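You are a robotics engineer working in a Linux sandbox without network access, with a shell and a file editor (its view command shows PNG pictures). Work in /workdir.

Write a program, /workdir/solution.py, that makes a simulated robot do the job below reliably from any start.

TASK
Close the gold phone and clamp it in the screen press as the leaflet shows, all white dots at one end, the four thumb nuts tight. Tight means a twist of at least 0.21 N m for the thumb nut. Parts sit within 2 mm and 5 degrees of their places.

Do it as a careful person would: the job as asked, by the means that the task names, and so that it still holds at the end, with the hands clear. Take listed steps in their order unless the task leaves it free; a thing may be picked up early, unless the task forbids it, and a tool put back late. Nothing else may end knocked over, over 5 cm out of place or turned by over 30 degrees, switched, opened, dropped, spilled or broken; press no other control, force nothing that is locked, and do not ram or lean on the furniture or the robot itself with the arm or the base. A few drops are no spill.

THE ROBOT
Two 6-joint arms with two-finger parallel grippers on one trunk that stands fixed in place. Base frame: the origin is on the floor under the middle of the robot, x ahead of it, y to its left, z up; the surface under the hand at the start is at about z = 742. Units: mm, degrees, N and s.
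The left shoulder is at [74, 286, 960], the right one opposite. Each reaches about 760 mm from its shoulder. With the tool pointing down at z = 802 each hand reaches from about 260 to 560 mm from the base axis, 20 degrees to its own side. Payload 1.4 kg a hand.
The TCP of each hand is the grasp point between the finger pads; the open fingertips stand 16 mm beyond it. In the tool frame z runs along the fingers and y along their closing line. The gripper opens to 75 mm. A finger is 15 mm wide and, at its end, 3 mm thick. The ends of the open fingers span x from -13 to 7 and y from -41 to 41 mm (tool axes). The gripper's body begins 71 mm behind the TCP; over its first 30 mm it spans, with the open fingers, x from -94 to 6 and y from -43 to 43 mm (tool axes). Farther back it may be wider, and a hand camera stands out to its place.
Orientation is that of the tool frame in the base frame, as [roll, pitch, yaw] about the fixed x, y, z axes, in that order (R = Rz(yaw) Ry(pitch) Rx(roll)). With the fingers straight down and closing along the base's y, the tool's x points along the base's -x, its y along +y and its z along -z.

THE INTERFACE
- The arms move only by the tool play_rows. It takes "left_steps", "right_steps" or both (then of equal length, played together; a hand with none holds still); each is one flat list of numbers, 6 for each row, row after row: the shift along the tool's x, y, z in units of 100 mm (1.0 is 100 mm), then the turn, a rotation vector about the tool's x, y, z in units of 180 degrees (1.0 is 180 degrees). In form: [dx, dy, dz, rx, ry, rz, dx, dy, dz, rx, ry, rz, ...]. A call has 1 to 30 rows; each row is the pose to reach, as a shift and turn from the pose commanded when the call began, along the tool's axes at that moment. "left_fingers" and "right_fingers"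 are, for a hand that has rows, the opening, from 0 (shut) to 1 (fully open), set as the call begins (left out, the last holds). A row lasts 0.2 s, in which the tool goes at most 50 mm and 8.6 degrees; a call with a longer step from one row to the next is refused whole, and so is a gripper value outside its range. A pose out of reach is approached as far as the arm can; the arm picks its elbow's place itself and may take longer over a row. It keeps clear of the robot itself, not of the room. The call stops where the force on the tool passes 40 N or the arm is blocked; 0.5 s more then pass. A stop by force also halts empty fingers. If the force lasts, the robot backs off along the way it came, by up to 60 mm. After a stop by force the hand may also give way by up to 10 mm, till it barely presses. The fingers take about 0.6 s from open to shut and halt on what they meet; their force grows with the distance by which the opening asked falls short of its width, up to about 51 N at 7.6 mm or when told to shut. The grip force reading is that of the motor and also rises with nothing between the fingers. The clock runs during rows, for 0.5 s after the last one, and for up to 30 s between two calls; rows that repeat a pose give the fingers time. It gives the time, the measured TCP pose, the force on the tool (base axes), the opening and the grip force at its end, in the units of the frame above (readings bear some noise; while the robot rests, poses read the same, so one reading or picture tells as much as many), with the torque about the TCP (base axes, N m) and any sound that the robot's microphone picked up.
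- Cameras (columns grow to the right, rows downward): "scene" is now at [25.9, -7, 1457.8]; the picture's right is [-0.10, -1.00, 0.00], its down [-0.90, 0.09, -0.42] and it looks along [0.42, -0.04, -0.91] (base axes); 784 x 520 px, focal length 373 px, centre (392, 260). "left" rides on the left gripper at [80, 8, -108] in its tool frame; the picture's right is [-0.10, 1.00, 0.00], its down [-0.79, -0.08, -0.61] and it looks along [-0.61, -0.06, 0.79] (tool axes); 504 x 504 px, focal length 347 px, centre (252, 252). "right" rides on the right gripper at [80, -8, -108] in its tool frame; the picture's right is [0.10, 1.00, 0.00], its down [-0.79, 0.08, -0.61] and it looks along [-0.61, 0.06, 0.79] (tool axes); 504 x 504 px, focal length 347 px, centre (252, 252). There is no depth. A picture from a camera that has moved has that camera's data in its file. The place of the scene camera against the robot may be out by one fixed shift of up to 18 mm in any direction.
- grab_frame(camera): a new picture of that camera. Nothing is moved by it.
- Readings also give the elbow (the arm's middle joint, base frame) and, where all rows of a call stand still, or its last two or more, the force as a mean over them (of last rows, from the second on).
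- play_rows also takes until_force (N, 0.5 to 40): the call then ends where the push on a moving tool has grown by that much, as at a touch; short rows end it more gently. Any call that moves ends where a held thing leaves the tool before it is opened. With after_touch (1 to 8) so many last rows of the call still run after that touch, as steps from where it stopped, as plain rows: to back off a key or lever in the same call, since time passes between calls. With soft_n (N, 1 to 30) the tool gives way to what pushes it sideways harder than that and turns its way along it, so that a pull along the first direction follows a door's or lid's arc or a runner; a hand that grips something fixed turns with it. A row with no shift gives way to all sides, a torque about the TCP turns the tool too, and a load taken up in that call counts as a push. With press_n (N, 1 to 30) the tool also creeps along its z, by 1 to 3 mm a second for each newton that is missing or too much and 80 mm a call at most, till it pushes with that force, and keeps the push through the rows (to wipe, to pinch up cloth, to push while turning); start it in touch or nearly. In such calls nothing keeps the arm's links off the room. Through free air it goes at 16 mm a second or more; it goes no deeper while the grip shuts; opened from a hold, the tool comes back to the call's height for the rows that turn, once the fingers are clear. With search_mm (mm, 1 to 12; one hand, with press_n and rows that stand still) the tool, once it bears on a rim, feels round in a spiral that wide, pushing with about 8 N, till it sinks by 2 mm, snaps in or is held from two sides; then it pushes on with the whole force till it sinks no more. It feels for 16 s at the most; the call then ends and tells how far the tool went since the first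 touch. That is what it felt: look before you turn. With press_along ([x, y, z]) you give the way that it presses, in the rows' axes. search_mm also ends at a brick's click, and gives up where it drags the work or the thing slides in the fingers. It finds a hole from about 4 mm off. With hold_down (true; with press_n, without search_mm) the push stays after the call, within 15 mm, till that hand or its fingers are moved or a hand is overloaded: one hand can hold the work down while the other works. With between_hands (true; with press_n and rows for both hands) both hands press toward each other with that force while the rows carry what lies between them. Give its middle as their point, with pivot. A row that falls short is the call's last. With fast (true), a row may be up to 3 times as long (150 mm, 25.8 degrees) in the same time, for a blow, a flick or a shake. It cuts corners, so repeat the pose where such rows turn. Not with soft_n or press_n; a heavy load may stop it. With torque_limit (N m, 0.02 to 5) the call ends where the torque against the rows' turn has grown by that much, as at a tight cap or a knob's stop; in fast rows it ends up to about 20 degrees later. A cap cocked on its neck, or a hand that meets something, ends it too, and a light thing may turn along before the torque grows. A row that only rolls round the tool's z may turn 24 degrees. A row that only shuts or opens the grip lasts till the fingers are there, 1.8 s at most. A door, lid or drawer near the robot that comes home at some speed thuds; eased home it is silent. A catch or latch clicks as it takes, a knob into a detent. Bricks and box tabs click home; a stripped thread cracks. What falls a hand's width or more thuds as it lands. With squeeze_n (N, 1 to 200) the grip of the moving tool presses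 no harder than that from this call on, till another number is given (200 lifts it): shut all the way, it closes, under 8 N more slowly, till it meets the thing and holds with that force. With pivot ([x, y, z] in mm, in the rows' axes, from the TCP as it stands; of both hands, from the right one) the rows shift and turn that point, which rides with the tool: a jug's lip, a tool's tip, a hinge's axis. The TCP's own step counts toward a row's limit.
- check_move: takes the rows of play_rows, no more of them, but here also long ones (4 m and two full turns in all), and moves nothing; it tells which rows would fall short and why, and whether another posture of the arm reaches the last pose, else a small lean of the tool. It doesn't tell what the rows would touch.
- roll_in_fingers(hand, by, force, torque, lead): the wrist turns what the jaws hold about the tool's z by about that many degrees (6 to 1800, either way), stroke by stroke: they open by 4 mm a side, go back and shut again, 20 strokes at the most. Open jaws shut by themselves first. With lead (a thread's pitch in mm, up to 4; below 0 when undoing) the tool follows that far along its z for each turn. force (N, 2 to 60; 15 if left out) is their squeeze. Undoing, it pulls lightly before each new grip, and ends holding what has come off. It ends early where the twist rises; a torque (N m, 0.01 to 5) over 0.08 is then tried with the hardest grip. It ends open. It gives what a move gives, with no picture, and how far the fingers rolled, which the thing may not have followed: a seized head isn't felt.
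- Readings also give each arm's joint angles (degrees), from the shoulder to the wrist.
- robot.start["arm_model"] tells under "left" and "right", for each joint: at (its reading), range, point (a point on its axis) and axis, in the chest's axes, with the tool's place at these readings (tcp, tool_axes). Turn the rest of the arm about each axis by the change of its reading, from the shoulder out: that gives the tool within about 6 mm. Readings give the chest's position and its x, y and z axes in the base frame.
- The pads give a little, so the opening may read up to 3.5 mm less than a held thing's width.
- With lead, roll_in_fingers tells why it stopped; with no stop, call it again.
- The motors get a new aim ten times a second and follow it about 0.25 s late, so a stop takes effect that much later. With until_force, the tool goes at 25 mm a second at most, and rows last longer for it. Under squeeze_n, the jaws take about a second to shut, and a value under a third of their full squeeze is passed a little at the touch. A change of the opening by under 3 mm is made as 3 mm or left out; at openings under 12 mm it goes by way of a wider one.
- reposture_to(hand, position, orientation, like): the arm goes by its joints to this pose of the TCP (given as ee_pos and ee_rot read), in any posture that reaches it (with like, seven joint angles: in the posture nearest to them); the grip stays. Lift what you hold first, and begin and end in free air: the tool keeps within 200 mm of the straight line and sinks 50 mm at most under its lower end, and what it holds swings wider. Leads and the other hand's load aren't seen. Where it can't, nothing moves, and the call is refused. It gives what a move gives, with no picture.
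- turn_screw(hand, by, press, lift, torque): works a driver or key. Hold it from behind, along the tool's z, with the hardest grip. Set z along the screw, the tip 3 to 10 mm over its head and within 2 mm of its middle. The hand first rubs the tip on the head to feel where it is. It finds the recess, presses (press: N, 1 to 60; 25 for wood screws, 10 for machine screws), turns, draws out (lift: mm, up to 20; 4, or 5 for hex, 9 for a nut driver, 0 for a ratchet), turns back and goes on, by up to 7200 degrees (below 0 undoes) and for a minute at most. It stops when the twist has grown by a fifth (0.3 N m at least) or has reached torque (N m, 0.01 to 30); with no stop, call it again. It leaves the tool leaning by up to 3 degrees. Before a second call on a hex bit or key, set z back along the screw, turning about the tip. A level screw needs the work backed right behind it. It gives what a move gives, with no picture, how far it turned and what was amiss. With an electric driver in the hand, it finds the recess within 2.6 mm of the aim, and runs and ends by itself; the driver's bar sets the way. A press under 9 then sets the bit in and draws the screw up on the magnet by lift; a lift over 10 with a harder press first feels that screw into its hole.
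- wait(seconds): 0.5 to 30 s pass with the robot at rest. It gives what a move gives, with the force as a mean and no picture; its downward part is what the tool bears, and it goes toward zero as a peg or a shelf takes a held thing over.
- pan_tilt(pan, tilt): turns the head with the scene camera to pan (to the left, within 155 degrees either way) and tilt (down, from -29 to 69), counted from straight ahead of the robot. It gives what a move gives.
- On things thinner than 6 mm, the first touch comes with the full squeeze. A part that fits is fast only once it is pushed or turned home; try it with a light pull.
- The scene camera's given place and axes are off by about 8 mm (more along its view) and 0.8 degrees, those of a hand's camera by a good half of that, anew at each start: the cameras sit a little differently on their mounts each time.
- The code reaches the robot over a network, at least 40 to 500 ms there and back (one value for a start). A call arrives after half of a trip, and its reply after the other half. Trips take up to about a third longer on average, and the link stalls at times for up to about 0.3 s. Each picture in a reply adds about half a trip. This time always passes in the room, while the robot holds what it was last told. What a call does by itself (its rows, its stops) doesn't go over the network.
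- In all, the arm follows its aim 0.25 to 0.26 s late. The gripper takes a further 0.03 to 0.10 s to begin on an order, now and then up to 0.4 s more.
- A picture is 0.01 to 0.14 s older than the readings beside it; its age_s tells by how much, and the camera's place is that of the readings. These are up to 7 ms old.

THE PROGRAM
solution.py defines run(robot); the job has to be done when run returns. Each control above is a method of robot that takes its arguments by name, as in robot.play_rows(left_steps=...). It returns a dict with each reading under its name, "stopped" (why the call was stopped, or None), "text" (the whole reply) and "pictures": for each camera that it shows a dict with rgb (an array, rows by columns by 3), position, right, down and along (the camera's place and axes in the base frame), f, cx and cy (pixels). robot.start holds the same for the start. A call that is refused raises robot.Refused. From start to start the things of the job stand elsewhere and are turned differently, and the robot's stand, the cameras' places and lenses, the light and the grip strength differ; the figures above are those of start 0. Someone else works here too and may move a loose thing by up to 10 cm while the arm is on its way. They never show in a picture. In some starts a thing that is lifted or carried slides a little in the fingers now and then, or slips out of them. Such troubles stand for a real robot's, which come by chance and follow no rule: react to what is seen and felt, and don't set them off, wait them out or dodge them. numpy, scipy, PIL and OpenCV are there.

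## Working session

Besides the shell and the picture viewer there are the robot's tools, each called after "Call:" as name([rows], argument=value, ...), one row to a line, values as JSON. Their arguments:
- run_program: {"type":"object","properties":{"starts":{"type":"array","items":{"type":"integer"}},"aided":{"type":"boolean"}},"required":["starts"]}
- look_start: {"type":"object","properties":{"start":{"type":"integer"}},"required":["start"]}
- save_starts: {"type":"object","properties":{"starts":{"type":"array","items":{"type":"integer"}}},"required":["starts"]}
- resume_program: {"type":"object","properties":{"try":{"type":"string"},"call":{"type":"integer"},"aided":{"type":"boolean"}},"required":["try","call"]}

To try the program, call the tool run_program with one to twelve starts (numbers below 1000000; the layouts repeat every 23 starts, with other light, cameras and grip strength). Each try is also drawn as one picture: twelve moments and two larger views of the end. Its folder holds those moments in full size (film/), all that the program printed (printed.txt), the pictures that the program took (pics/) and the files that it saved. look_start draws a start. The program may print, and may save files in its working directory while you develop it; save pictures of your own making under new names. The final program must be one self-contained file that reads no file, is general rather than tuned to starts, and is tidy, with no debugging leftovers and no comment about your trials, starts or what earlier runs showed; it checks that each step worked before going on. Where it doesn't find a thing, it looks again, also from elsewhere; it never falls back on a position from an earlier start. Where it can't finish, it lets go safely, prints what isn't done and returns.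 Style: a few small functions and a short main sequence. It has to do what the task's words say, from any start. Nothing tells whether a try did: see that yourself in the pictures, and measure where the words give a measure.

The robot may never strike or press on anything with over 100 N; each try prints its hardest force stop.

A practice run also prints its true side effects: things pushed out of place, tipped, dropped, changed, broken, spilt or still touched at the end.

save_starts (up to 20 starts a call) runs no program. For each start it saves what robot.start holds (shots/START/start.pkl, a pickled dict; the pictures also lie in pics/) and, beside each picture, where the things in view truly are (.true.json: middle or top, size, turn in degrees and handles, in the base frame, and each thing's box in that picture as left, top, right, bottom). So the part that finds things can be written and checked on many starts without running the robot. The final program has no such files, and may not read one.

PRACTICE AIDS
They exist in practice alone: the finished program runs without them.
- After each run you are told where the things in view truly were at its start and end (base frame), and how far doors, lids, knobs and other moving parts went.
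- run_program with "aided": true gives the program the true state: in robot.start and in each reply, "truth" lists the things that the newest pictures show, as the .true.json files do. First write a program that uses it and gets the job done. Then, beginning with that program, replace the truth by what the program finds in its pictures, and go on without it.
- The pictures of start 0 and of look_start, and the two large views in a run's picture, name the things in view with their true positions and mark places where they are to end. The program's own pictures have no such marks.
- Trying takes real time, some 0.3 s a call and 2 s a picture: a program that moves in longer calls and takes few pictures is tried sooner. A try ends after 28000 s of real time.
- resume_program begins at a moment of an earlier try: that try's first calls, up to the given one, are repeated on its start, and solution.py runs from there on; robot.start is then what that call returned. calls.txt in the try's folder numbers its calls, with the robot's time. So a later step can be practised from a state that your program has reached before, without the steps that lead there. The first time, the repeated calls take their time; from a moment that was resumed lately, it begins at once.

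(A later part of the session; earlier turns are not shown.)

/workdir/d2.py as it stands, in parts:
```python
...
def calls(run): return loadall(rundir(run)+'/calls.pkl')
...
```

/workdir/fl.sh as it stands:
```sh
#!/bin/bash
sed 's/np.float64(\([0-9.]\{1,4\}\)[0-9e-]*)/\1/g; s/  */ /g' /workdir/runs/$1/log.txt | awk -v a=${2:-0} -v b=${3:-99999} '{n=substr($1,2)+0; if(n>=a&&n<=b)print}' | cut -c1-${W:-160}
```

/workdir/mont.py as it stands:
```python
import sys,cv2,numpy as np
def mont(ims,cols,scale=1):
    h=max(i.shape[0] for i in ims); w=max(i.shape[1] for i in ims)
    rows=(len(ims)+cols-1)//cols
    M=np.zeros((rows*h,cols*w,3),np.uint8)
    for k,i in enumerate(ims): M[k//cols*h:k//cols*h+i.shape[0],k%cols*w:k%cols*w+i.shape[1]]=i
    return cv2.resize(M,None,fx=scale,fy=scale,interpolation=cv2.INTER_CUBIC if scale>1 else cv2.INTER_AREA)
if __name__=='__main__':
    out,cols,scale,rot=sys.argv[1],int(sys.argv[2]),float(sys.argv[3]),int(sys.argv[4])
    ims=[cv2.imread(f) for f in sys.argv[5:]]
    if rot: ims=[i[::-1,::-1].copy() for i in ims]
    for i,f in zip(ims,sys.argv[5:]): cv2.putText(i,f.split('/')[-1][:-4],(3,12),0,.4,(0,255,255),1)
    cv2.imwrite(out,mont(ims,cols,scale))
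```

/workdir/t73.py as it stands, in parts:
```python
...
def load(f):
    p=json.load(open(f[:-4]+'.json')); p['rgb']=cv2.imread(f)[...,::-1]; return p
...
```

```bash
cd /workdir && cat s/j_nuts.py s/z_main.py && for d in runs/068_start*; do echo "== $d: $(cat $d/printed.txt | head -5)"; done
```

```text
# ---------------------------------------------------------------- thumb nuts

PITCH, THREAD_START = 1.25, 48.5
CLEAR_OF_PLATE, NEARLY_HOME = 5 * 360, 6 * 360 - 15
NUT_OPENING, NUT_CORNERS, STROKE_STEP = 42.0, 26.0, 7.5
TIGHT, TAUT = 0.34, 0.08


def plan_strokes(bench, nut, spans):
    """The arm and its holds round a nut, clockwise, that make the longest and easiest stroke of these."""
    options = []
    for arm, lean in itertools.product(bench.arms, (8.0, 16.0, 24.0, 32.0)):
        azimuths = bearing_of(arm.side, nut.pose[:3, 3]) - heading(nut.pose) - STROKE_STEP * np.arange(-15, 16)
        holds = leaning_holds(0.0, 6.0, azimuths, lean)
        cost = strain(arm, obstacles(bench, arm, nut), nut.pose @ holds, NUT_OPENING, 10) + 0.3 * is_parked(arm)
        for count in np.int64(np.divide(spans, STROKE_STEP)):
            for span in (slice(first, first + count + 1) for first in range(len(cost) - count)):
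                options.append(((1 + cost[span].mean() + cost[span].max() ** 2 + lean / 60) / count, arm, holds[span]))
    cost, arm, holds = min(options, key=lambda option: option[0])
    dev_log("strokes", cost, arm.side, len(holds), 180 - tilt(holds[0]))  #DEV
    if not np.isfinite(cost):
        raise Trouble("a nut cannot be reached")
    return arm, holds


def reach_nut(bench, arm, nut, hold):
    park(bench, arm.other)
    if abs(arm.opening - NUT_OPENING) > 3:
        arm.grip(NUT_OPENING)
    travel(bench, arm, raised(arm, nut.pose @ hold, LIFT))
    bench.base.doubt((1, 1, 0, 0, 0, 1))
    bench.look(arm, nut)
    check_press(bench)
    arm.steer(nut.pose @ hold, 2, 1.2)


def wind(nut, degrees):
    nut.wound += degrees
    nut.local = nut.local @ shift(z=-PITCH * degrees / 360)


def turned_since(arm, start):
    return (10 - heading(arm.tool.pose @ inv(start))) % 360 - 10


def stroke(arm, nut, degrees):
    """Grips a nut lightly and turns it clockwise; the first stroke presses it onto the thread."""
    start, (swing, press) = arm.tool.pose, (23, 1) if nut.wound else (12, 3)
    angles = np.linspace(0, -degrees - 1, int(degrees / swing) + 2)[1:]
    path = arm.solve(shift(z=-press) @ nut.pose @ turn(Z, angles) @ hold_of(arm, nut))
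    try:
        arm.follow(np.minimum(path, JOINT_HIGH), 60, swing + 1, **arm.fingers_to(0, 20))
    finally:
        wind(nut, turned_since(arm, start) * is_holding(arm, nut))
        dev_log("stroke", degrees, nut.wound, arm.opening, arm.twist, arm.miss(arm.frames(path[-1])[-1]), dev_truth(arm.robot, nut))  #DEV
    if not is_holding(arm, nut):
        raise Trouble("a nut was not gripped")
    arm.own_twist += 0.1 * np.clip(arm.twist, -0.1, 0.1)


def swing_back(arm, nut, holds):
    path = arm.solve(shift(z=1) @ nut.pose @ holds[::3])
    arm.follow(path[path[:, 5] < max(arm.joints[5] - 5, path[1, 5])][::-1], 60, 24, **arm.fingers_to(NUT_OPENING))
    arm.steer(nut.pose @ holds[0], 2.5, 2)


def check_height(bench, arm, nut):
    """Takes back counted turns which a nut is seen not to have made."""
    nut.forget(1.0, (0.1, 0.1, 1.5, 0.1, 0.1, 0.1))
    bench.look(arm, nut)
    behind = nut.error[2, 3]
    dev_log("  behind", behind, nut.match)  #DEV
    nut.forget(1.0, (0.1, 0.1, 0.3, 0.1, 0.1, 0.1))
    if behind > 1.5:
        wind(nut, -min(nut.wound, (behind - 0.7) * 360 / PITCH))


def run_down(bench, nut, goal):
    """Winds a nut on, stroke by stroke, until it has made so many degrees in all."""
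    arm, holds = plan_strokes(bench, nut, (45, 90, 135, 180, 225))
    reach_nut(bench, arm, nut, holds[0])
    for _ in range(60):
        stroke(arm, nut, np.clip(goal - nut.wound, 5, STROKE_STEP * (len(holds) - 1)))
        if nut.wound > goal - 12 and goal == CLEAR_OF_PLATE:
            check_height(bench, arm, nut)
        if nut.wound > goal - 12:
            withdraw(arm, **arm.fingers_to(NUT_OPENING))
            return True
        swing_back(arm, nut, holds)
    raise Trouble("a nut does not run down")


def grip_flats(arm, nut, holds):
    """Takes the hardest grip, a little farther round if the fingers met the nut's corners."""
    arm.grip(0)
    if arm.opening > NUT_CORNERS:
        arm.grip(NUT_OPENING)
        arm.steer(nut.pose @ holds[3], 2, 1.2)
        arm.grip(0)
    if not is_holding(arm, nut):
        raise Trouble("a nut was not gripped")


def tighten(bench, nut, most):
    """Turns a nut in small steps until the wrist feels it tight. Tells by how many degrees it gave way."""
    arm, holds = plan_strokes(bench, nut, (45, most + 30))
    reach_nut(bench, arm, nut, holds[0])
    grip_flats(arm, nut, holds)
    slack, hold, angle = arm.tool.pose, hold_of(arm, nut), 0.0
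    while arm.twist < TIGHT and angle < STROKE_STEP * (len(holds) - 4):
        if arm.twist < TAUT:
            slack = arm.tool.pose
        angle += 0.7 + 5 * (TIGHT - max(arm.twist, -TAUT))
        arm.play([arm.solve(shift(z=1) @ nut.pose @ turn(Z, -angle) @ hold)])
        dev_log("  twist", arm.twist, heading(arm.tool.pose), arm.opening, arm.miss(nut.pose @ holds[0])[2], dev_truth(arm.robot, nut))  #DEV
    given = max(1.0, turned_since(arm, slack)) if arm.twist >= TIGHT else most
    dev_log("tightened", given, arm.twist, arm.opening, arm.own_twist, "low", arm.miss(nut.pose @ holds[0])[2])  #DEV
    withdraw(arm, **arm.fingers_to(NUT_OPENING))
    dev_mark(bench, "tight")  #DEV
    return given


def fit_nut(bench, nut, stud):
    fit(bench, nut, bench.base, Seat((*stud, THREAD_START), guides=8, play=2.2))
    nut.hang(bench.base, shift(*stud, THREAD_START), (0.1, 0.1, 0.3, 0.1, 0.1, 0.1))
    persist(bench, bench.base, lambda _: run_down(bench, nut, CLEAR_OF_PLATE), 6)
    dev_mark(bench, "run down")  #DEV


def snug_all(bench, nuts):
    """Brings the nuts to the plate crosswise, so that it stays level. One that the fingers slip off is there."""
    for goal, nut in itertools.product(((CLEAR_OF_PLATE + NEARLY_HOME) / 2, NEARLY_HOME), nuts):
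        persist(bench, bench.base, lambda count: count > 0 or run_down(bench, nut, goal), 4)
    dev_mark(bench, "snug")  #DEV


def tighten_all(bench, nuts):
    """Tightens the nuts crosswise, a little at a time, until a whole round finds each one tight."""
    for most in (30, 45, 60, *[90] * 9):
        if max(persist(bench, bench.base, lambda _: tighten(bench, nut, most), 4) for nut in nuts) < 6:
            return
    raise Trouble("the nuts do not stay tight")


# ---------------------------------------------------------------- the job

def get_ready(bench):
    fold_arms(bench)
    survey(bench, [bench.mat, *bench.parts])
    for arm in bench.arms[::-1]:
        calibrate(bench, arm)
    bench.rails.hang(bench.room, levelled(bench.screen.pose, SURFACE), EXACT)
    dev_mark(bench, "calibrated")  #DEV


def leaflet(bench):
    """The steps in their order. Each part gets the heading of the base, which puts all white dots at one end."""
    base, plate, pad, second_pad, screen, phone, battery, *nuts, board = bench.parts
    return [("finding the parts", get_ready),
            ("first pad", fit, pad, base, Seat((0, 0, 16.5), guides=8, play=1.3)),
            ("phone", fit, phone, base, Seat((0, 0, 21.7), guides=3, play=1.3)),
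            ("board", fit, board, phone, Seat((*BOARD_POCKET, 1.3), guides=1.5, play=0.9)),
            ("battery", fit, battery, phone, Seat((*BATTERY_POCKET, 1.3), guides=1.5, play=0.9)),
            ("screen", close_phone, screen, phone),
            ("second pad", cover, second_pad, screen),
            ("plate", fit, plate, base, Seat((0, 0, 36), guides=19, play=1.3, gap=1.5)),
            *[("a nut", fit_nut, nut, stud) for nut, stud in zip(nuts, STUDS[[0, 2, 1, 3]])],
            ("running the nuts down", snug_all, nuts),
            ("tightening the nuts", tighten_all, nuts)]


def stand_clear(bench, arm):
    """Empties and parks a hand, lifting it a little more each time that it finds no way."""
    trouble = None
    for _ in range(3):
        try:
            if trouble or any(part.parent is arm.tool for part in bench.parts) or arm.tool.pose[2, 3] < SURFACE + 80:
                free_hand(bench, arm)
            return park(bench, arm)
        except (Trouble, bench.robot.Refused) as error:
            trouble = error
    print(f"The {arm.side} hand is not clear: {trouble}.")


def run(robot):
    robot = DevRobot(robot)  #DEV
    bench = Bench(robot)
    steps = leaflet(bench)
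    dev_resume(bench, steps)  #DEV
    for done, (_, action, *details) in enumerate(steps):
        _DEV["left"] = len(steps) - done + _DEV.get("cut", 0)  #DEV
        try:
            action(bench, *details)
        except (Trouble, robot.Refused) as trouble:
            print(f"Stopped: {trouble}. Not done:", ", ".join(step[0] for step in steps[done:]))
            break
    for arm in bench.arms:
        stand_clear(bench, arm)
    bench.overview(*HEAD_POSES[0])  #DEV
    dev_mark(bench, "end")  #DEV
== runs/068_start186: 
== runs/068_start187: 
== runs/068_start188: 
== runs/068_start189: 
== runs/068_start190: 
== runs/068_start191: Stopped: the nuts do not stay tight. Not done: tightening the nuts
== runs/068_start192: 
== runs/068_start193: 
== runs/068_start194: 
== runs/068_start195: 
== runs/068_start196: 
== runs/068_start197: 
```

```bash
cd /workdir; cat s/e_arm.py s/h_skills.py
```

```text
# ---------------------------------------------------------------- arms

FRICTION = np.array([0.28, 1.0, 0.6, 0.7, 0.62, 0.5])
JOINT_SIGMAS = (1.0, 1.5, 2.0, 3.5, 3.5, 3.5)
SLACK = (0.6, 0.6, 0.6, 0.15, 0.15, 0.15)
PARKED = {"left": (35.0, -16.0, 104.0, 92.0, 0.0, 0.0), "right": (24.0, -22.0, 98.0, 92.0, 0.0, 0.0)}
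STIFFNESS = np.array([24.4, 24.4, 24.4, 3.0, 3.0, 3.0])
IDLE = FRICTION * 0.3
ROUGHNESS = (0.12, 0.1, 0.2, 0.1, 0.06, 0.03)
HEED = np.array([1, 1, 0.5, 0.4, 0.4, 0.8])
FULL_OPENING, LEAST_BEND = 75.0, 18.0


def camera_pose(picture):
    u, _, v = np.linalg.svd(np.stack([picture["right"], picture["down"], picture["along"]], 1))
    return from_axes(u @ v, picture["position"])


class Arm:
    """One arm: its readings, its learnt errors and its basic moves."""

    def __init__(self, robot, side, room):
        self.robot, self.side, self.links, self.other = robot, side, [], None
        self.hold, self.weight, self.own_twist = np.eye(4), 0.0, 0.09
        joint_sigmas = [(0.3, 0.3, 0.3, *(0.1 + sigma * np.eye(3)[axis])) for axis, sigma in zip(AXES, JOINT_SIGMAS)]
        for sigma in ((6, 6, 6, 0.7, 0.7, 0.7), *joint_sigmas, SLACK):
            self.links.append(Node(room.belief, (self.links or [room])[-1], np.eye(4), sigma))
        self.tool = self.links[-1]
        self.tool.shape = PALM
        self.fingers = [Node(room.belief, self.tool, np.eye(4), (0.1, 0.15, 0.1, 0.1, 0.1, 0.1), FINGERS[way])
                        for way in (1, -1)]
        self.read(robot.start)
        mount = inv(self.measured) @ camera_pose(robot.start["pictures"][side])
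        self.camera = Node(room.belief, self.tool, mount, (3, 3, 5, 0.4, 0.4, 0.4))
        self.command, self.pictured, self.adrift = self.measured, self.joints, False

    def read(self, reply):
        axes = Rotation.from_euler("xyz", reply[self.side + "_ee_rot"], degrees=True).as_matrix()
        self.measured = from_axes(axes, reply[self.side + "_ee_pos"])
        self.joints = joints_for(self.side, self.measured)
        self.opening = reply[self.side + "_gripper_width"]
        self.twist = reply[self.side + "_torque"][2] - self.own_twist
        for link, step in zip(self.links, self.steps(self.joints)):
            link.local = step
        for node, way in zip(self.fingers, (1, -1)):
            node.local = shift(y=way * self.opening / 2)

    @property
    def aim(self):
        return joints_for(self.side, self.command)

    @property
    def offsets(self):
        return np.array([to_twist(link.error)[3 + axis] for link, axis in zip(self.links[1:], AXES)])

    def lost_reach(self, joints):
        """Near full stretch, the errors of the joints cost some reach."""
        stretch = 1 / np.sin(np.radians(np.maximum(joints[..., 2], LEAST_BEND) / 2))
        return 0.0073 * (stretch * self.offsets[1:4].sum()) ** 2

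    def steps(self, joints):
        return link_steps(self.side, joints, FOREARM - self.lost_reach(joints))

    def frames(self, joints):
        """Where the links truly are at these joint readings."""
        return chained(step @ link.error for step, link in zip(self.steps(joints), self.links))

    def solve(self, poses, rounds=6):
        """The joint readings at which the tool is truly at these poses."""
        nominal, offsets = poses, self.offsets
        for _ in range(rounds):
            joints = joints_for(self.side, nominal, LEAST_BEND + offsets[2])
            nominal = tool_pose(self.side, joints) @ inv(self.frames(joints - offsets)[-1]) @ poses
        return joints_for(self.side, nominal, LEAST_BEND + offsets[2]) - offsets

    def rest(self):
        self.read(self.robot.wait(seconds=0.5))

    def arrive(self, reply, command):
        """Takes in the reply to a move. After a stop, the robot's aim is only roughly known."""
        self.read(reply)
        self.command = command
        if reply["stopped"] or "out of reach" in reply["text"]:
            self.other.read(reply)
            self.command, self.other.command, self.adrift = self.measured, self.other.measured, True
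            why = reply["stopped"] or "out of reach"
            raise (Bump if "force" in why or "blocked" in why else Trouble)(f"the {self.side} arm: {why}")

    def renew_aim(self):
        """Sends the arm to where it is, which makes its aim known again."""
        reply = self.robot.wait(seconds=1)
        self.read(reply)
        self.command, self.adrift = self.measured, False
        position, orientation, like = (reply[f"{self.side}_{name}"] for name in ("ee_pos", "ee_rot", "joint angles"))
        with contextlib.suppress(self.robot.Refused):
            reply = self.robot.reposture_to(hand=self.side, position=position, orientation=orientation, like=like)
            self.arrive(reply, self.command)

    def play(self, path, **options):
        """Plays joint angles as rows."""
        poses = tool_pose(self.side, np.clip(path, JOINT_LOW - 3, JOINT_HIGH + 2))
        for first in range(0, len(poses), 30):
            part = poses[first:first + 30]
            rows = np.array([to_twist(step) for step in inv(self.command) @ part]) / np.repeat((100, 180), 3)
            self.arrive(self.robot.play_rows(**{self.side + "_steps": rows.ravel().tolist()}, **options), part[-1])

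    def spaced(self, waypoints, pace, swing=7.5):
        """Fills in joint angles so that the tool goes at most `pace` mm and `swing` degrees a row."""
        path = []
        for a, b in zip(waypoints, waypoints[1:]):
            poses = tool_pose(self.side, np.linspace(a, b, 5))
            steps = 4 * np.array([to_twist(step) for step in inv(poses[:-1]) @ poses[1:]])
            count = int(max(norm(steps[:, :3], axis=1).max() / pace, norm(steps[:, 3:], axis=1).max() / swing)) + 1
            path += list(np.linspace(a, b, count + 1)[1:])

    def follow(self, waypoints, pace=35.0, swing=7.5, **options):
        """Moves through joint angles, aiming ahead of each joint by most of what its friction holds it back."""
        if options:
            self.relax()
        path = self.spaced([self.joints, *waypoints], pace, swing)
        ahead = path + self.sag() + 0.7 * FRICTION * np.clip(np.diff([self.joints, *path], axis=0) / 0.1, -1, 1)
        fast = swing > 8
        rows = self.spaced([self.aim, *ahead], *((140, 25.5) if fast else (48, 8.4)))
        self.play([self.aim, *rows] if options else rows, fast=fast, **options)

    def miss(self, pose):
        """Shift and turn, in the room's axes, from where the tool truly is to a pose."""
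        tool = self.tool.pose
        return np.r_[pose[:3, 3] - tool[:3, 3], to_twist(pose @ inv(tool))[3:]]

    def lever(self):
        """The tool's shift and turn for a degree of each joint."""
        return 10 * np.array([self.miss(pose) for pose in self.frames(self.joints + 0.1 * np.eye(6))[-1]]).T

    def sag(self):
        """How far the aim has to lead the joints to bear the weight in the hand."""
        return self.weight * self.lever()[2] / STIFFNESS

    def ease(self, joints):
        self.play(joints + np.outer((0.55, 0.2, 0), self.aim - joints))

    def relax(self):
        """Takes back an aim that twists the hand against something, before the fingers move."""
        if norm(to_twist(inv(self.measured) @ self.command)[3:]) > 2:
            self.ease(self.joints + self.sag())

    def correction(self, miss):
        """Joint changes that make up for a miss with as few joints as will do, since each one sticks and slips."""
        used = combinations(*[(0, 1)] * 6).T
        levers, wanted = self.lever() * HEED[:, None] * used[:, None], (miss * HEED)[:, None]
        changes = np.linalg.solve(levers.swapaxes(1, 2) @ levers + 0.2 * np.eye(6), levers.swapaxes(1, 2) @ wanted)
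        cost = ((levers @ changes - wanted) ** 2 + 0.2 * changes ** 2).sum((1, 2)) + used @ ROUGHNESS
        return changes[cost.argmin(), :, 0]

    def steer(self, pose, beside, above, tries=10):
        """Goes straight to a pose and corrects the aim until the readings agree, within these margins."""
        if norm(self.miss(pose) * (1, 1, 1, 3, 3, 3)) > 7:
            self.follow([self.solve(pose)], pace=5)
        for _ in range(tries):
            miss = self.miss(pose)
            dev_log("    steer", miss)  #DEV
            if norm(np.delete(miss * HEED, Z)) < beside and abs(miss[Z]) < above:
                return
            change, lag = self.correction(np.clip(miss, -4, 4)), self.aim - self.joints - self.sag()
            way = np.sign(change.round(6))
            lag = np.where(way, way * np.maximum(way * lag, 0.6 * FRICTION) + 0.8 * change, np.clip(lag, -IDLE, IDLE))
            self.ease(self.joints + self.sag() + np.clip(lag, -FRICTION - 1.2, FRICTION + 1.2))

    def fingers_to(self, opening, squeeze=200.0):
        return {self.side + "_fingers": min(1.0, opening / FULL_OPENING), "squeeze_n": squeeze}

    def grip(self, opening, squeeze=200.0):
        self.relax()
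        self.play([self.aim], **self.fingers_to(opening, squeeze))


# ---------------------------------------------------------------- looking round

HEAD_POSES = ((10, 55), (20, 60), (0, 50))
WRIST_POSES = ((0, 0, 0, 140), (20, 20, 50, 110), (-10, -20, -50, 110), (25, -15, 0, 100))


def travel(bench, arm, goal, load=None, wanted_gap=22.0):
    """Takes an arm round the obstacles to these joint angles, gently at both ends."""
    if arm.adrift:
        arm.renew_aim()
    speed, way = (35, 7.5) if load else (50, 14), route(bench, arm, np.array(goal), load, wanted_gap)
    path = np.vstack([arm.joints, arm.spaced([arm.joints, *way], *speed)])
    setting_out, arriving = 0.6 * path[0] + 0.4 * path[1], path[-1] + np.outer((0.45, 0.15, 0), path[-2] - path[-1])
    arm.follow([setting_out, *path[1:-1], *arriving], *np.multiply(speed, 1.05))


def withdraw(arm, height=LIFT, **options):
    arm.follow([raised(arm, arm.tool.pose, height)], pace=10, **options)


def is_parked(arm):
    return np.abs(arm.joints - PARKED[arm.side]).max() < 5


def park(bench, arm):
    if not is_parked(arm):
        travel(bench, arm, PARKED[arm.side], wanted_gap=40)


def fold_arms(bench):
    """Takes the arms out of the head's view, drawing each in before it turns."""
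    for arm in bench.arms:
        arm.follow([np.r_[arm.joints[0], PARKED[arm.side][1:]], np.array(PARKED[arm.side])])


def hover(bench, arm, points, weights, wrist):
    """Takes a hand, with the wrist in a given pose, to where its camera shows most of some points."""
    lean, swing, roll, height = map(float, wrist)
    places = apply(bench.mat.pose, combinations(np.arange(-160, 120, 20), np.arange(-240, 200, 20), (height,)).T)
    poses = (shift(*places.T) @ turn(Z, bearing_of(arm.side, places))
             @ turn(Y, 180 - lean) @ turn(X, swing) @ turn(Z, roll))
    cameras = poses @ arm.camera.local
    sights, hidden = apply(inv(cameras), points), np.stack([screened(bench, cameras, point) for point in points], 1)
    off = norm(sights[..., :2] / np.maximum(sights[..., 2:], 1) - (0, -0.3), axis=-1)
    shown = np.exp(-5 * off ** 2) * ~hidden @ weights
    cost = 100 * strain(arm, obstacles(bench, arm, roomy=True), poses, FULL_OPENING, 70) - shown
    park(bench, arm.other)
    if np.isfinite(cost.min()):
        travel(bench, arm, arm.solve(poses[cost.argmin()]), wanted_gap=50)


def views(bench, last_seen):
    """Views of the bench: from the head, then from the hands, first of where things were last seen."""
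    for arm in bench.arms:
        park(bench, arm)
    for pan, down in HEAD_POSES:
        yield bench.overview(pan, down)
    for point in (*last_seen, *apply(bench.mat.pose, 0.6 * bench.mat.shape.grid(2, 3, 0))):
        if point[2] > 0:
            arm = min(bench.arms, key=lambda one: abs(norm(point - SHOULDER[one.side]) - 450))
            hover(bench, arm, [point], [100], (15, 0, 0, 120))
            yield bench.picture(arm)


def is_plain(part):
    """Whether the last view left no doubt about a part."""
    return part.seen > WELL_SEEN and part.match > 0.85 and tilt(part.pose) < 15


def survey(bench, missing, strayed=False):
    """Looks round until the missing things are found."""
    for view in views(bench, [thing.pose[:3, 3] for thing in missing]):
        if bench.mat not in missing:
            bench.track(view, NEAR if view.camera is bench.head else WIDE)
        elif not bench.find(view, bench.mat, (450, 100, SURFACE), 300):
            continue
        for part in bench.parts:
            if part not in missing and part.parent is bench.room and part.seen > WELL_SEEN and part.match < GOOD_MATCH:
                bench.find(view, part, part.pose[:3, 3], 130)
        middle, on_rails = apply(bench.mat.pose, [(0, 0, 0), (0, 0, RAIL_HEIGHT * (not strayed))])
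        missing = [part for part in bench.parts if part in missing and not is_plain(part)
                   and not bench.find(view, part, on_rails if part is bench.screen else middle, 370, strayed)]
        dev_view(bench, view)  #DEV
        if not missing:
            return
    raise Trouble("not found: " + ", ".join(thing.kind for thing in missing))


def calibrate(bench, arm):
    """Looks at the parts with the wrist bent several ways, which teaches the arm's errors."""
    sizes = [norm(part.shape.half) for part in bench.parts]
    for wrist, opening in zip(WRIST_POSES, (FULL_OPENING, 25, 50, FULL_OPENING)):
        hover(bench, arm, [part.pose[:3, 3] for part in bench.parts], sizes, wrist)
        arm.grip(opening)
        view = bench.picture(arm)
        if wrist is WRIST_POSES[0]:
            align(view, [arm.tool, *arm.fingers], arm.fingers, NEAR)
        bench.track(view, WIDE)
```

```bash
cd /workdir && python3 - <<'EOF'
import glob,os,json,numpy as np
d='runs/068_start191'
L=[l.split() for l in open(d+'/calls.txt')]
F=sorted(glob.glob(d+'/pics/*.png'),key=lambda f:int(os.path.basename(f).split('_')[0]))[3:]
N=[(int(l[0]),float(l[1])) for l in L if 'grab_frame' in l]
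print(len(F),len(N), [ ' '.join(l) for l in L if 'reposture' in l[-1]])
for k,(f,(n,t)) in enumerate(zip(F,N)):
    if k<len(F)-75: continue
    j=json.load(open(f[:-4]+'.json')); p=np.array(j['position']); R=np.array([j['right'],j['down'],j['along']]).T
    tcp=p+R@np.array([0,-2,134.])
    nxt=N[k+1][0] if k+1<len(N) else int(L[-1][0])
    print(os.path.basename(f),n,t,tcp.round(),'calls',nxt-n)
EOF
cat build.py; cat tw.sh; cat limit.txt resume.txt
```

```text
203 203 ['305 528.0 s reposture_to', '496 922.8 s reposture_to']
679_left.png 624 1127.2 [407. 133. 814.] calls 2
681_left.png 626 1129.2 [405. 134. 824.] calls 7
688_left.png 633 1137.9 [405. 135. 811.] calls 3
691_left.png 636 1141.9 [402. 137. 841.] calls 3
695_left.png 639 1147.5 [403. 129. 846.] calls 10
705_scene.png 649 1170.0 [ 118.   29. 1363.] calls 3
708_left.png 652 1175.3 [404. 124. 847.] calls 10
718_scene.png 662 1197.8 [ 118.   29. 1363.] calls 3
721_left.png 665 1203.0 [402. 122. 845.] calls 22
744_left.png 687 1267.9 [412. 131. 803.] calls 6
750_right.png 693 1281.4 [ 569. -158.  838.] calls 2
752_right.png 695 1284.9 [ 627. -179.  790.] calls 6
758_right.png 701 1293.8 [ 629. -181.  757.] calls 3
761_right.png 704 1300.1 [434. -45. 840.] calls 2
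763_right.png 706 1302.9 [437. -40. 813.] calls 12
775_right.png 718 1318.9 [437. -39. 802.] calls 3
778_right.png 721 1323.0 [437. -40. 829.] calls 3
781_right.png 724 1329.1 [452. -34. 845.] calls 36
819_right.png 760 1413.3 [444. -33. 805.] calls 4
823_left.png 764 1424.3 [502.  27. 843.] calls 10
833_left.png 774 1444.1 [339.  63. 843.] calls 5
838_left.png 779 1457.4 [402. 126. 842.] calls 5
843_left.png 784 1469.7 [439. -39. 844.] calls 6
850_left.png 790 1484.1 [501.  24. 846.] calls 8
858_left.png 798 1502.1 [339.  66. 840.] calls 6
864_left.png 804 1515.9 [403. 128. 837.] calls 5
869_left.png 809 1529.0 [440. -37. 843.] calls 8
877_left.png 817 1545.0 [500.  29. 838.] calls 23
901_left.png 840 1571.2 [340.  69. 842.] calls 28
929_left.png 868 1604.9 [405. 135. 838.] calls 21
950_left.png 889 1630.5 [439. -31. 845.] calls 27
978_left.png 916 1663.3 [501.  29. 845.] calls 13
991_left.png 929 1680.9 [338.  70. 840.] calls 17
1008_left.png 946 1702.9 [402. 134. 836.] calls 27
1036_left.png 973 1734.0 [437. -32. 843.] calls 22
1058_left.png 995 1762.6 [501.  28. 844.] calls 24
1082_left.png 1019 1795.3 [338.  69. 840.] calls 9
1091_left.png 1028 1808.1 [401. 136. 837.] calls 36
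1128_left.png 1064 1849.6 [436. -33. 842.] calls 25
1153_left.png 1089 1882.0 [500.  26. 843.] calls 25
1179_left.png 1114 1916.2 [337.  69. 839.] calls 13
1192_left.png 1127 1933.5 [399. 131. 836.] calls 48
1240_left.png 1175 1987.7 [437. -34. 843.] calls 13
1253_left.png 1188 2006.6 [500.  24. 844.] calls 21
1275_left.png 1209 2035.2 [339.  67. 839.] calls 13
1288_left.png 1222 2051.7 [399. 130. 837.] calls 49
1337_left.png 1271 2107.8 [437. -35. 843.] calls 11
1349_left.png 1282 2124.5 [500.  25. 843.] calls 21
1370_left.png 1303 2152.7 [339.  67. 840.] calls 13
1383_left.png 1316 2170.7 [400. 129. 837.] calls 45
1428_left.png 1361 2220.3 [437. -35. 842.] calls 14
1443_left.png 1375 2239.7 [498.  24. 842.] calls 32
1475_left.png 1407 2283.0 [337.  67. 839.] calls 12
1487_left.png 1419 2301.1 [400. 131. 836.] calls 45
1533_left.png 1464 2350.9 [436. -34. 842.] calls 15
1548_left.png 1479 2372.1 [499.  25. 841.] calls 20
1568_left.png 1499 2399.6 [338.  66. 840.] calls 12
1580_left.png 1511 2416.8 [396. 132. 835.] calls 53
1634_left.png 1564 2476.6 [437. -34. 842.] calls 14
1648_left.png 1578 2497.1 [499.  26. 842.] calls 22
1670_left.png 1600 2526.6 [336.  68. 839.] calls 13
1683_left.png 1613 2545.7 [399. 131. 835.] calls 52
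1736_left.png 1665 2606.1 [436. -34. 843.] calls 31
1767_left.png 1696 2651.1 [499.  26. 844.] calls 29
1796_left.png 1725 2691.8 [337.  67. 839.] calls 16
1812_left.png 1741 2715.0 [397. 131. 835.] calls 45
1858_left.png 1786 2763.9 [434. -34. 842.] calls 28
1886_left.png 1814 2803.6 [500.  25. 842.] calls 35
1921_left.png 1849 2851.7 [335.  68. 840.] calls 15
1936_left.png 1864 2872.0 [397. 133. 835.] calls 49
1986_left.png 1913 2926.8 [434. -35. 841.] calls 32
2018_left.png 1945 2971.7 [499.  23. 843.] calls 35
2053_left.png 1980 3020.1 [335.  67. 842.] calls 15
2068_left.png 1995 3040.6 [397. 133. 835.] calls 46
2115_left.png 2041 3091.6 [434. -34. 841.] calls 20
"""build.py [final | extra files...]"""
import sys,glob
src=''.join(open(f).read() for f in sorted(glob.glob('/workdir/s/[a-z]_*.py')))
if sys.argv[1:]==['final']:
    src=''.join(l for l in src.splitlines(True) if '#DEV' not in l)
else:
    src='import os\nos.environ["OPENBLAS_NUM_THREADS"]="1"\n'+src+'\ncv2.setNumThreads(1)\n'
    src+=open('/workdir/devhead.py').read()+''.join('\n'+open(f).read() for f in sys.argv[1:])
open('/workdir/solution.py','w').write(src); compile(src,'solution.py','exec')
#!/bin/bash
# tw.sh run a b : compact view of the tightening
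W=200 ./fl.sh $1 $2 $3 | sed 's/\.0\b//g; s/\[\([0-9]*\) [0-9]*s\]/\1/' | awk '/ twist /{printf "%s/%s ", $3,$9; next} / stroke /{s=$0; sub(/\[.*\] true yaw/,"y",s); printf "\n%s  :: ", s; next} /tightened|TROUBLE|strokes/{printf "\n%s", $0}'; echo
3000
{170:('cold',4,2)}
```

```bash
cd /workdir && cat devhead.py; python3 - <<'EOF'
import glob,cv2
from mont import mont
ims=[]
for n in [679,688,691,695,721,744,838,864,929,1008,1091,1192,1288,1383,1580,2068]:
    f=glob.glob(f'runs/068_start191/pics/{n}_*.png')[0]
    im=cv2.imread(f)[::-1,::-1][130:430,100:400].copy(); im=cv2.resize(im,(450,450),interpolation=cv2.INTER_CUBIC); cv2.putText(im,f'{n}',(4,16),0,.6,(0,255,255),2); ims.append(im)
cv2.imwrite('pics/n.png',mont(ims,4))
EOF
```

```text
import pickle as _pk, time as _tm, os as _os
np.set_printoptions(precision=2, suppress=True, linewidth=200)
_DEV = dict(calls=0, pics=0, t=0.0, truth=None)
def _fmt(a):
    if isinstance(a, (float, np.floating)): return '%.2f' % a
    return str(a)
def dev_log(*a):
    with open('log.txt', 'a') as f: f.write('[%d %.0fs] ' % (_DEV['calls'], _DEV['t']) + ' '.join(_fmt(x) for x in a) + '\n')
def dev_view(bench, view):
    dev_log('  pic', _DEV['pics'], ' '.join('%s:%.2f/%.0f' % (t.kind[:5], t.match, t.seen) for t in bench.scenery() if t.seen > 5 and (t.kind != 'robot' or t.parent is view.camera.parent)))
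    with open('views.pkl', 'ab') as f:
        _pk.dump(dict(call=_DEV['calls'], pic=_DEV['pics'], camera=view.camera.pose, things=[(t.kind if t.kind != 'robot' else {id(PALM): 'palm', id(DECK): 'deck', id(FINGERS[1]): 'f1', id(FINGERS[-1]): 'f-1'}[id(t.shape)], t.pose, t.match, t.seen, bench.belief.nodes.index(t), t.parent and bench.belief.nodes.index(t.parent)) for t in bench.scenery()]), f)
def dev_state(bench):
    N = bench.belief.nodes
    return dict(cov=bench.belief.cov.astype(np.float64), nodes=[(n.parent and N.index(n.parent), n.local, n.error) for n in N], arms=[{k: v for k, v in a.__dict__.items() if isinstance(v, (np.ndarray, float, int))} for a in bench.arms], dev=dict(_DEV), wound=[n.wound for n in N])
def dev_load(bench, s):
    N = bench.belief.nodes
    bench.belief.cov = s['cov'].copy()
    for n, (p, l, e) in zip(N, s['nodes']): n.parent, n.local, n.error = (None if p is None else N[p]), l, e
    for n, w in zip(N, s.get('wound', [])): n.wound = w
    for a, d in zip(bench.arms, s['arms']): a.__dict__.update(d)
    _DEV.update(s['dev'])
def dev_mark(bench, name):
    dev_log('MARK', name)
    _pk.dump(dev_state(bench), open('mark_%d.pkl' % _DEV['calls'], 'wb'))
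class DevRobot:
    def __init__(s, robot):
        s._r, s.start, s.Refused = robot, robot.start, robot.Refused
        if robot.start.get('time_s'):
            s.start = {**_pk.load(open('/workdir/shots/0/start.pkl', 'rb')), 'time_s': 1}
        with open('calls.pkl', 'ab') as f: _pk.dump(('start', {}, dict(robot.start), 0), f)
    def __getattr__(s, name):
        def call(**kw):
            if _os.path.exists('/workdir/STOP') or _os.path.exists('STOP') or _DEV['t'] > float(open('/workdir/limit.txt').read()): raise RuntimeError('dev cut-off')
            r = getattr(s._r, name)(**kw)
            _DEV['calls'] += 1; _DEV['t'] = r.get('time_s', _DEV['t']); _DEV['pics'] += name == 'grab_frame'
            s.last = r
            d = dict(r); d['pictures'] = {k: {**p, 'rgb': cv2.imencode('.png', p['rgb'], [cv2.IMWRITE_PNG_COMPRESSION, 1])[1]} for k, p in r.get('pictures', {}).items()}
            with open('calls.pkl', 'ab') as f: _pk.dump((name, kw, d, _DEV['calls']), f)
            if r.get('stopped'): dev_log('STOPPED', r['stopped'])
            for line in r.get('text', '').split('\n'):
                if 'heard' in line or 'out of reach' in line: dev_log('TEXT', line[:300])
            return r
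        return call

def dev_resume(bench, steps):
    if 'cut' in eval(open('/workdir/faults.txt').read()).get(int(_os.getcwd().split('start')[-1]), ''): _DEV['cut'] = len(steps) - 7; del steps[7:]
    if not bench.robot.start.get('time_s'): return False
    path, skip, count = eval(open('/workdir/resume.txt').read())[int(__import__('re').search(r'start(\d+)', _os.getcwd()).group(1))]
    if path == 'cold':
        base, plate, pad, second_pad, screen, phone, battery, *nuts, board = bench.parts
        [arm.renew_aim() for arm in bench.arms]; lost = [pad, phone, board, battery, screen][skip]
        loose = [phone, board, battery, screen][skip:]
        survey(bench, [bench.mat, base, plate, second_pad, *nuts, *loose])
        for p, parent, off in [(pad, base, (0, 0, 16.5)), (phone, base, (0, 0, 21.7)), (board, phone, (*BOARD_POCKET, 1.3)), (battery, phone, (*BATTERY_POCKET, 1.3))][:skip]:
            p.hang(parent, shift(*off), LET_GO)
        survey(bench, [lost], strayed=True)
        for arm in bench.arms[::-1]: calibrate(bench, arm)
        survey(bench, [lost], strayed=True)
        del steps[:skip + 1]; del steps[count:]
        return True
    path = '/workdir/runs/%s/mark_%s.pkl' % tuple(path.split(':'))
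    dev_load(bench, _pk.load(open(path, 'rb')))
    del steps[:len(steps) - _DEV['left'] + int(skip)]
    for arm in bench.arms: arm.adrift = arm.side in (bench.robot._r.start.get('stopped') or '')
    _DEV['cut'] = max(0, len(steps) - count); del steps[count:]
    for part in bench.parts:
        if any(part.parent is arm.tool for arm in bench.arms): recover(bench, part)
    return True

def dev_truth(robot, nut):
    A = robot.last.get('truth') or []
    T = [t for t in A if t['name'] == 'thumb nut']
    if not T: return ''
    t = min(T, key=lambda t: norm(nut.pose[:2, 3] - t['centre'][:2]))
    return 'true yaw %d z %d %s' % (t['yaw'], t['centre'][2], t['foot_top_z']) + ''.join(' plate %s %d %s' % (p['centre'][:2], p['yaw'], p['foot_top_z']) for p in A if p['name'] == 'press plate')


def dev_fault(bench, arm, part):
    start = int(_os.getcwd().split('start')[-1]); key = 'fault%d' % bench.parts.index(part)
    plan = eval(open('/workdir/faults.txt').read()).get(start, '')
    if part.kind not in plan or _DEV.get(key): return
    _DEV[key] = 1; rng = np.random.default_rng([start, bench.parts.index(part)])
    off = rng.uniform(-35, 35, 2) + (bench.base.pose[:2, 3] - part.pose[:2, 3]) * 0.3
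    if 'far' in plan:
        way = rng.uniform(0, 2 * np.pi); off = bench.base.pose[:2, :2] @ (rng.uniform(0.6, 1.1) * np.array([95 * np.cos(way), 70 * np.sin(way)]))
        if off @ (arm.tool.pose[:2, 3] - SHOULDER[arm.side][:2]) > 0: off = -off
        dev_log('far fault')
    arm.follow([arm.solve(shift(z=15) @ arm.tool.pose), arm.solve(shift(*off, 20) @ arm.tool.pose @ turn(Z, rng.uniform(-20, 20)))])
    arm.grip(75); arm.rest(); dev_log('FAULT', part.kind, off)


def dev_find(bench, part, belief, match, likeness):
    s = belief[1][bench.belief.nodes.index(part)]; p = s['local'] @ s['error']
    if match > 0.5: dev_log('  find', part.kind, p[:3, 3], heading(p), tilt(p), match, s['seen'], likeness)


def dev_flip(bench, part):
    global turns_of
    start = int(_os.getcwd().split('start')[-1]); key = 'flip%d' % bench.parts.index(part)
    if part.kind.upper() not in eval(open('/workdir/faults.txt').read()).get(start, '') or _DEV.get(key): return
    _DEV[key] = 1; real = turns_of
    def fake(p, pose):
        h, e, poor = real(p, pose); return h, e, poor + 60 * e[:, 2, 2]
    turns_of = fake
    try: turn_up(bench, part)
    except Trouble as e: dev_log('flip trouble', e)
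    turns_of = real; dev_log('FAULT flipped', part.kind); dev_mark(bench, 'flipped')
```

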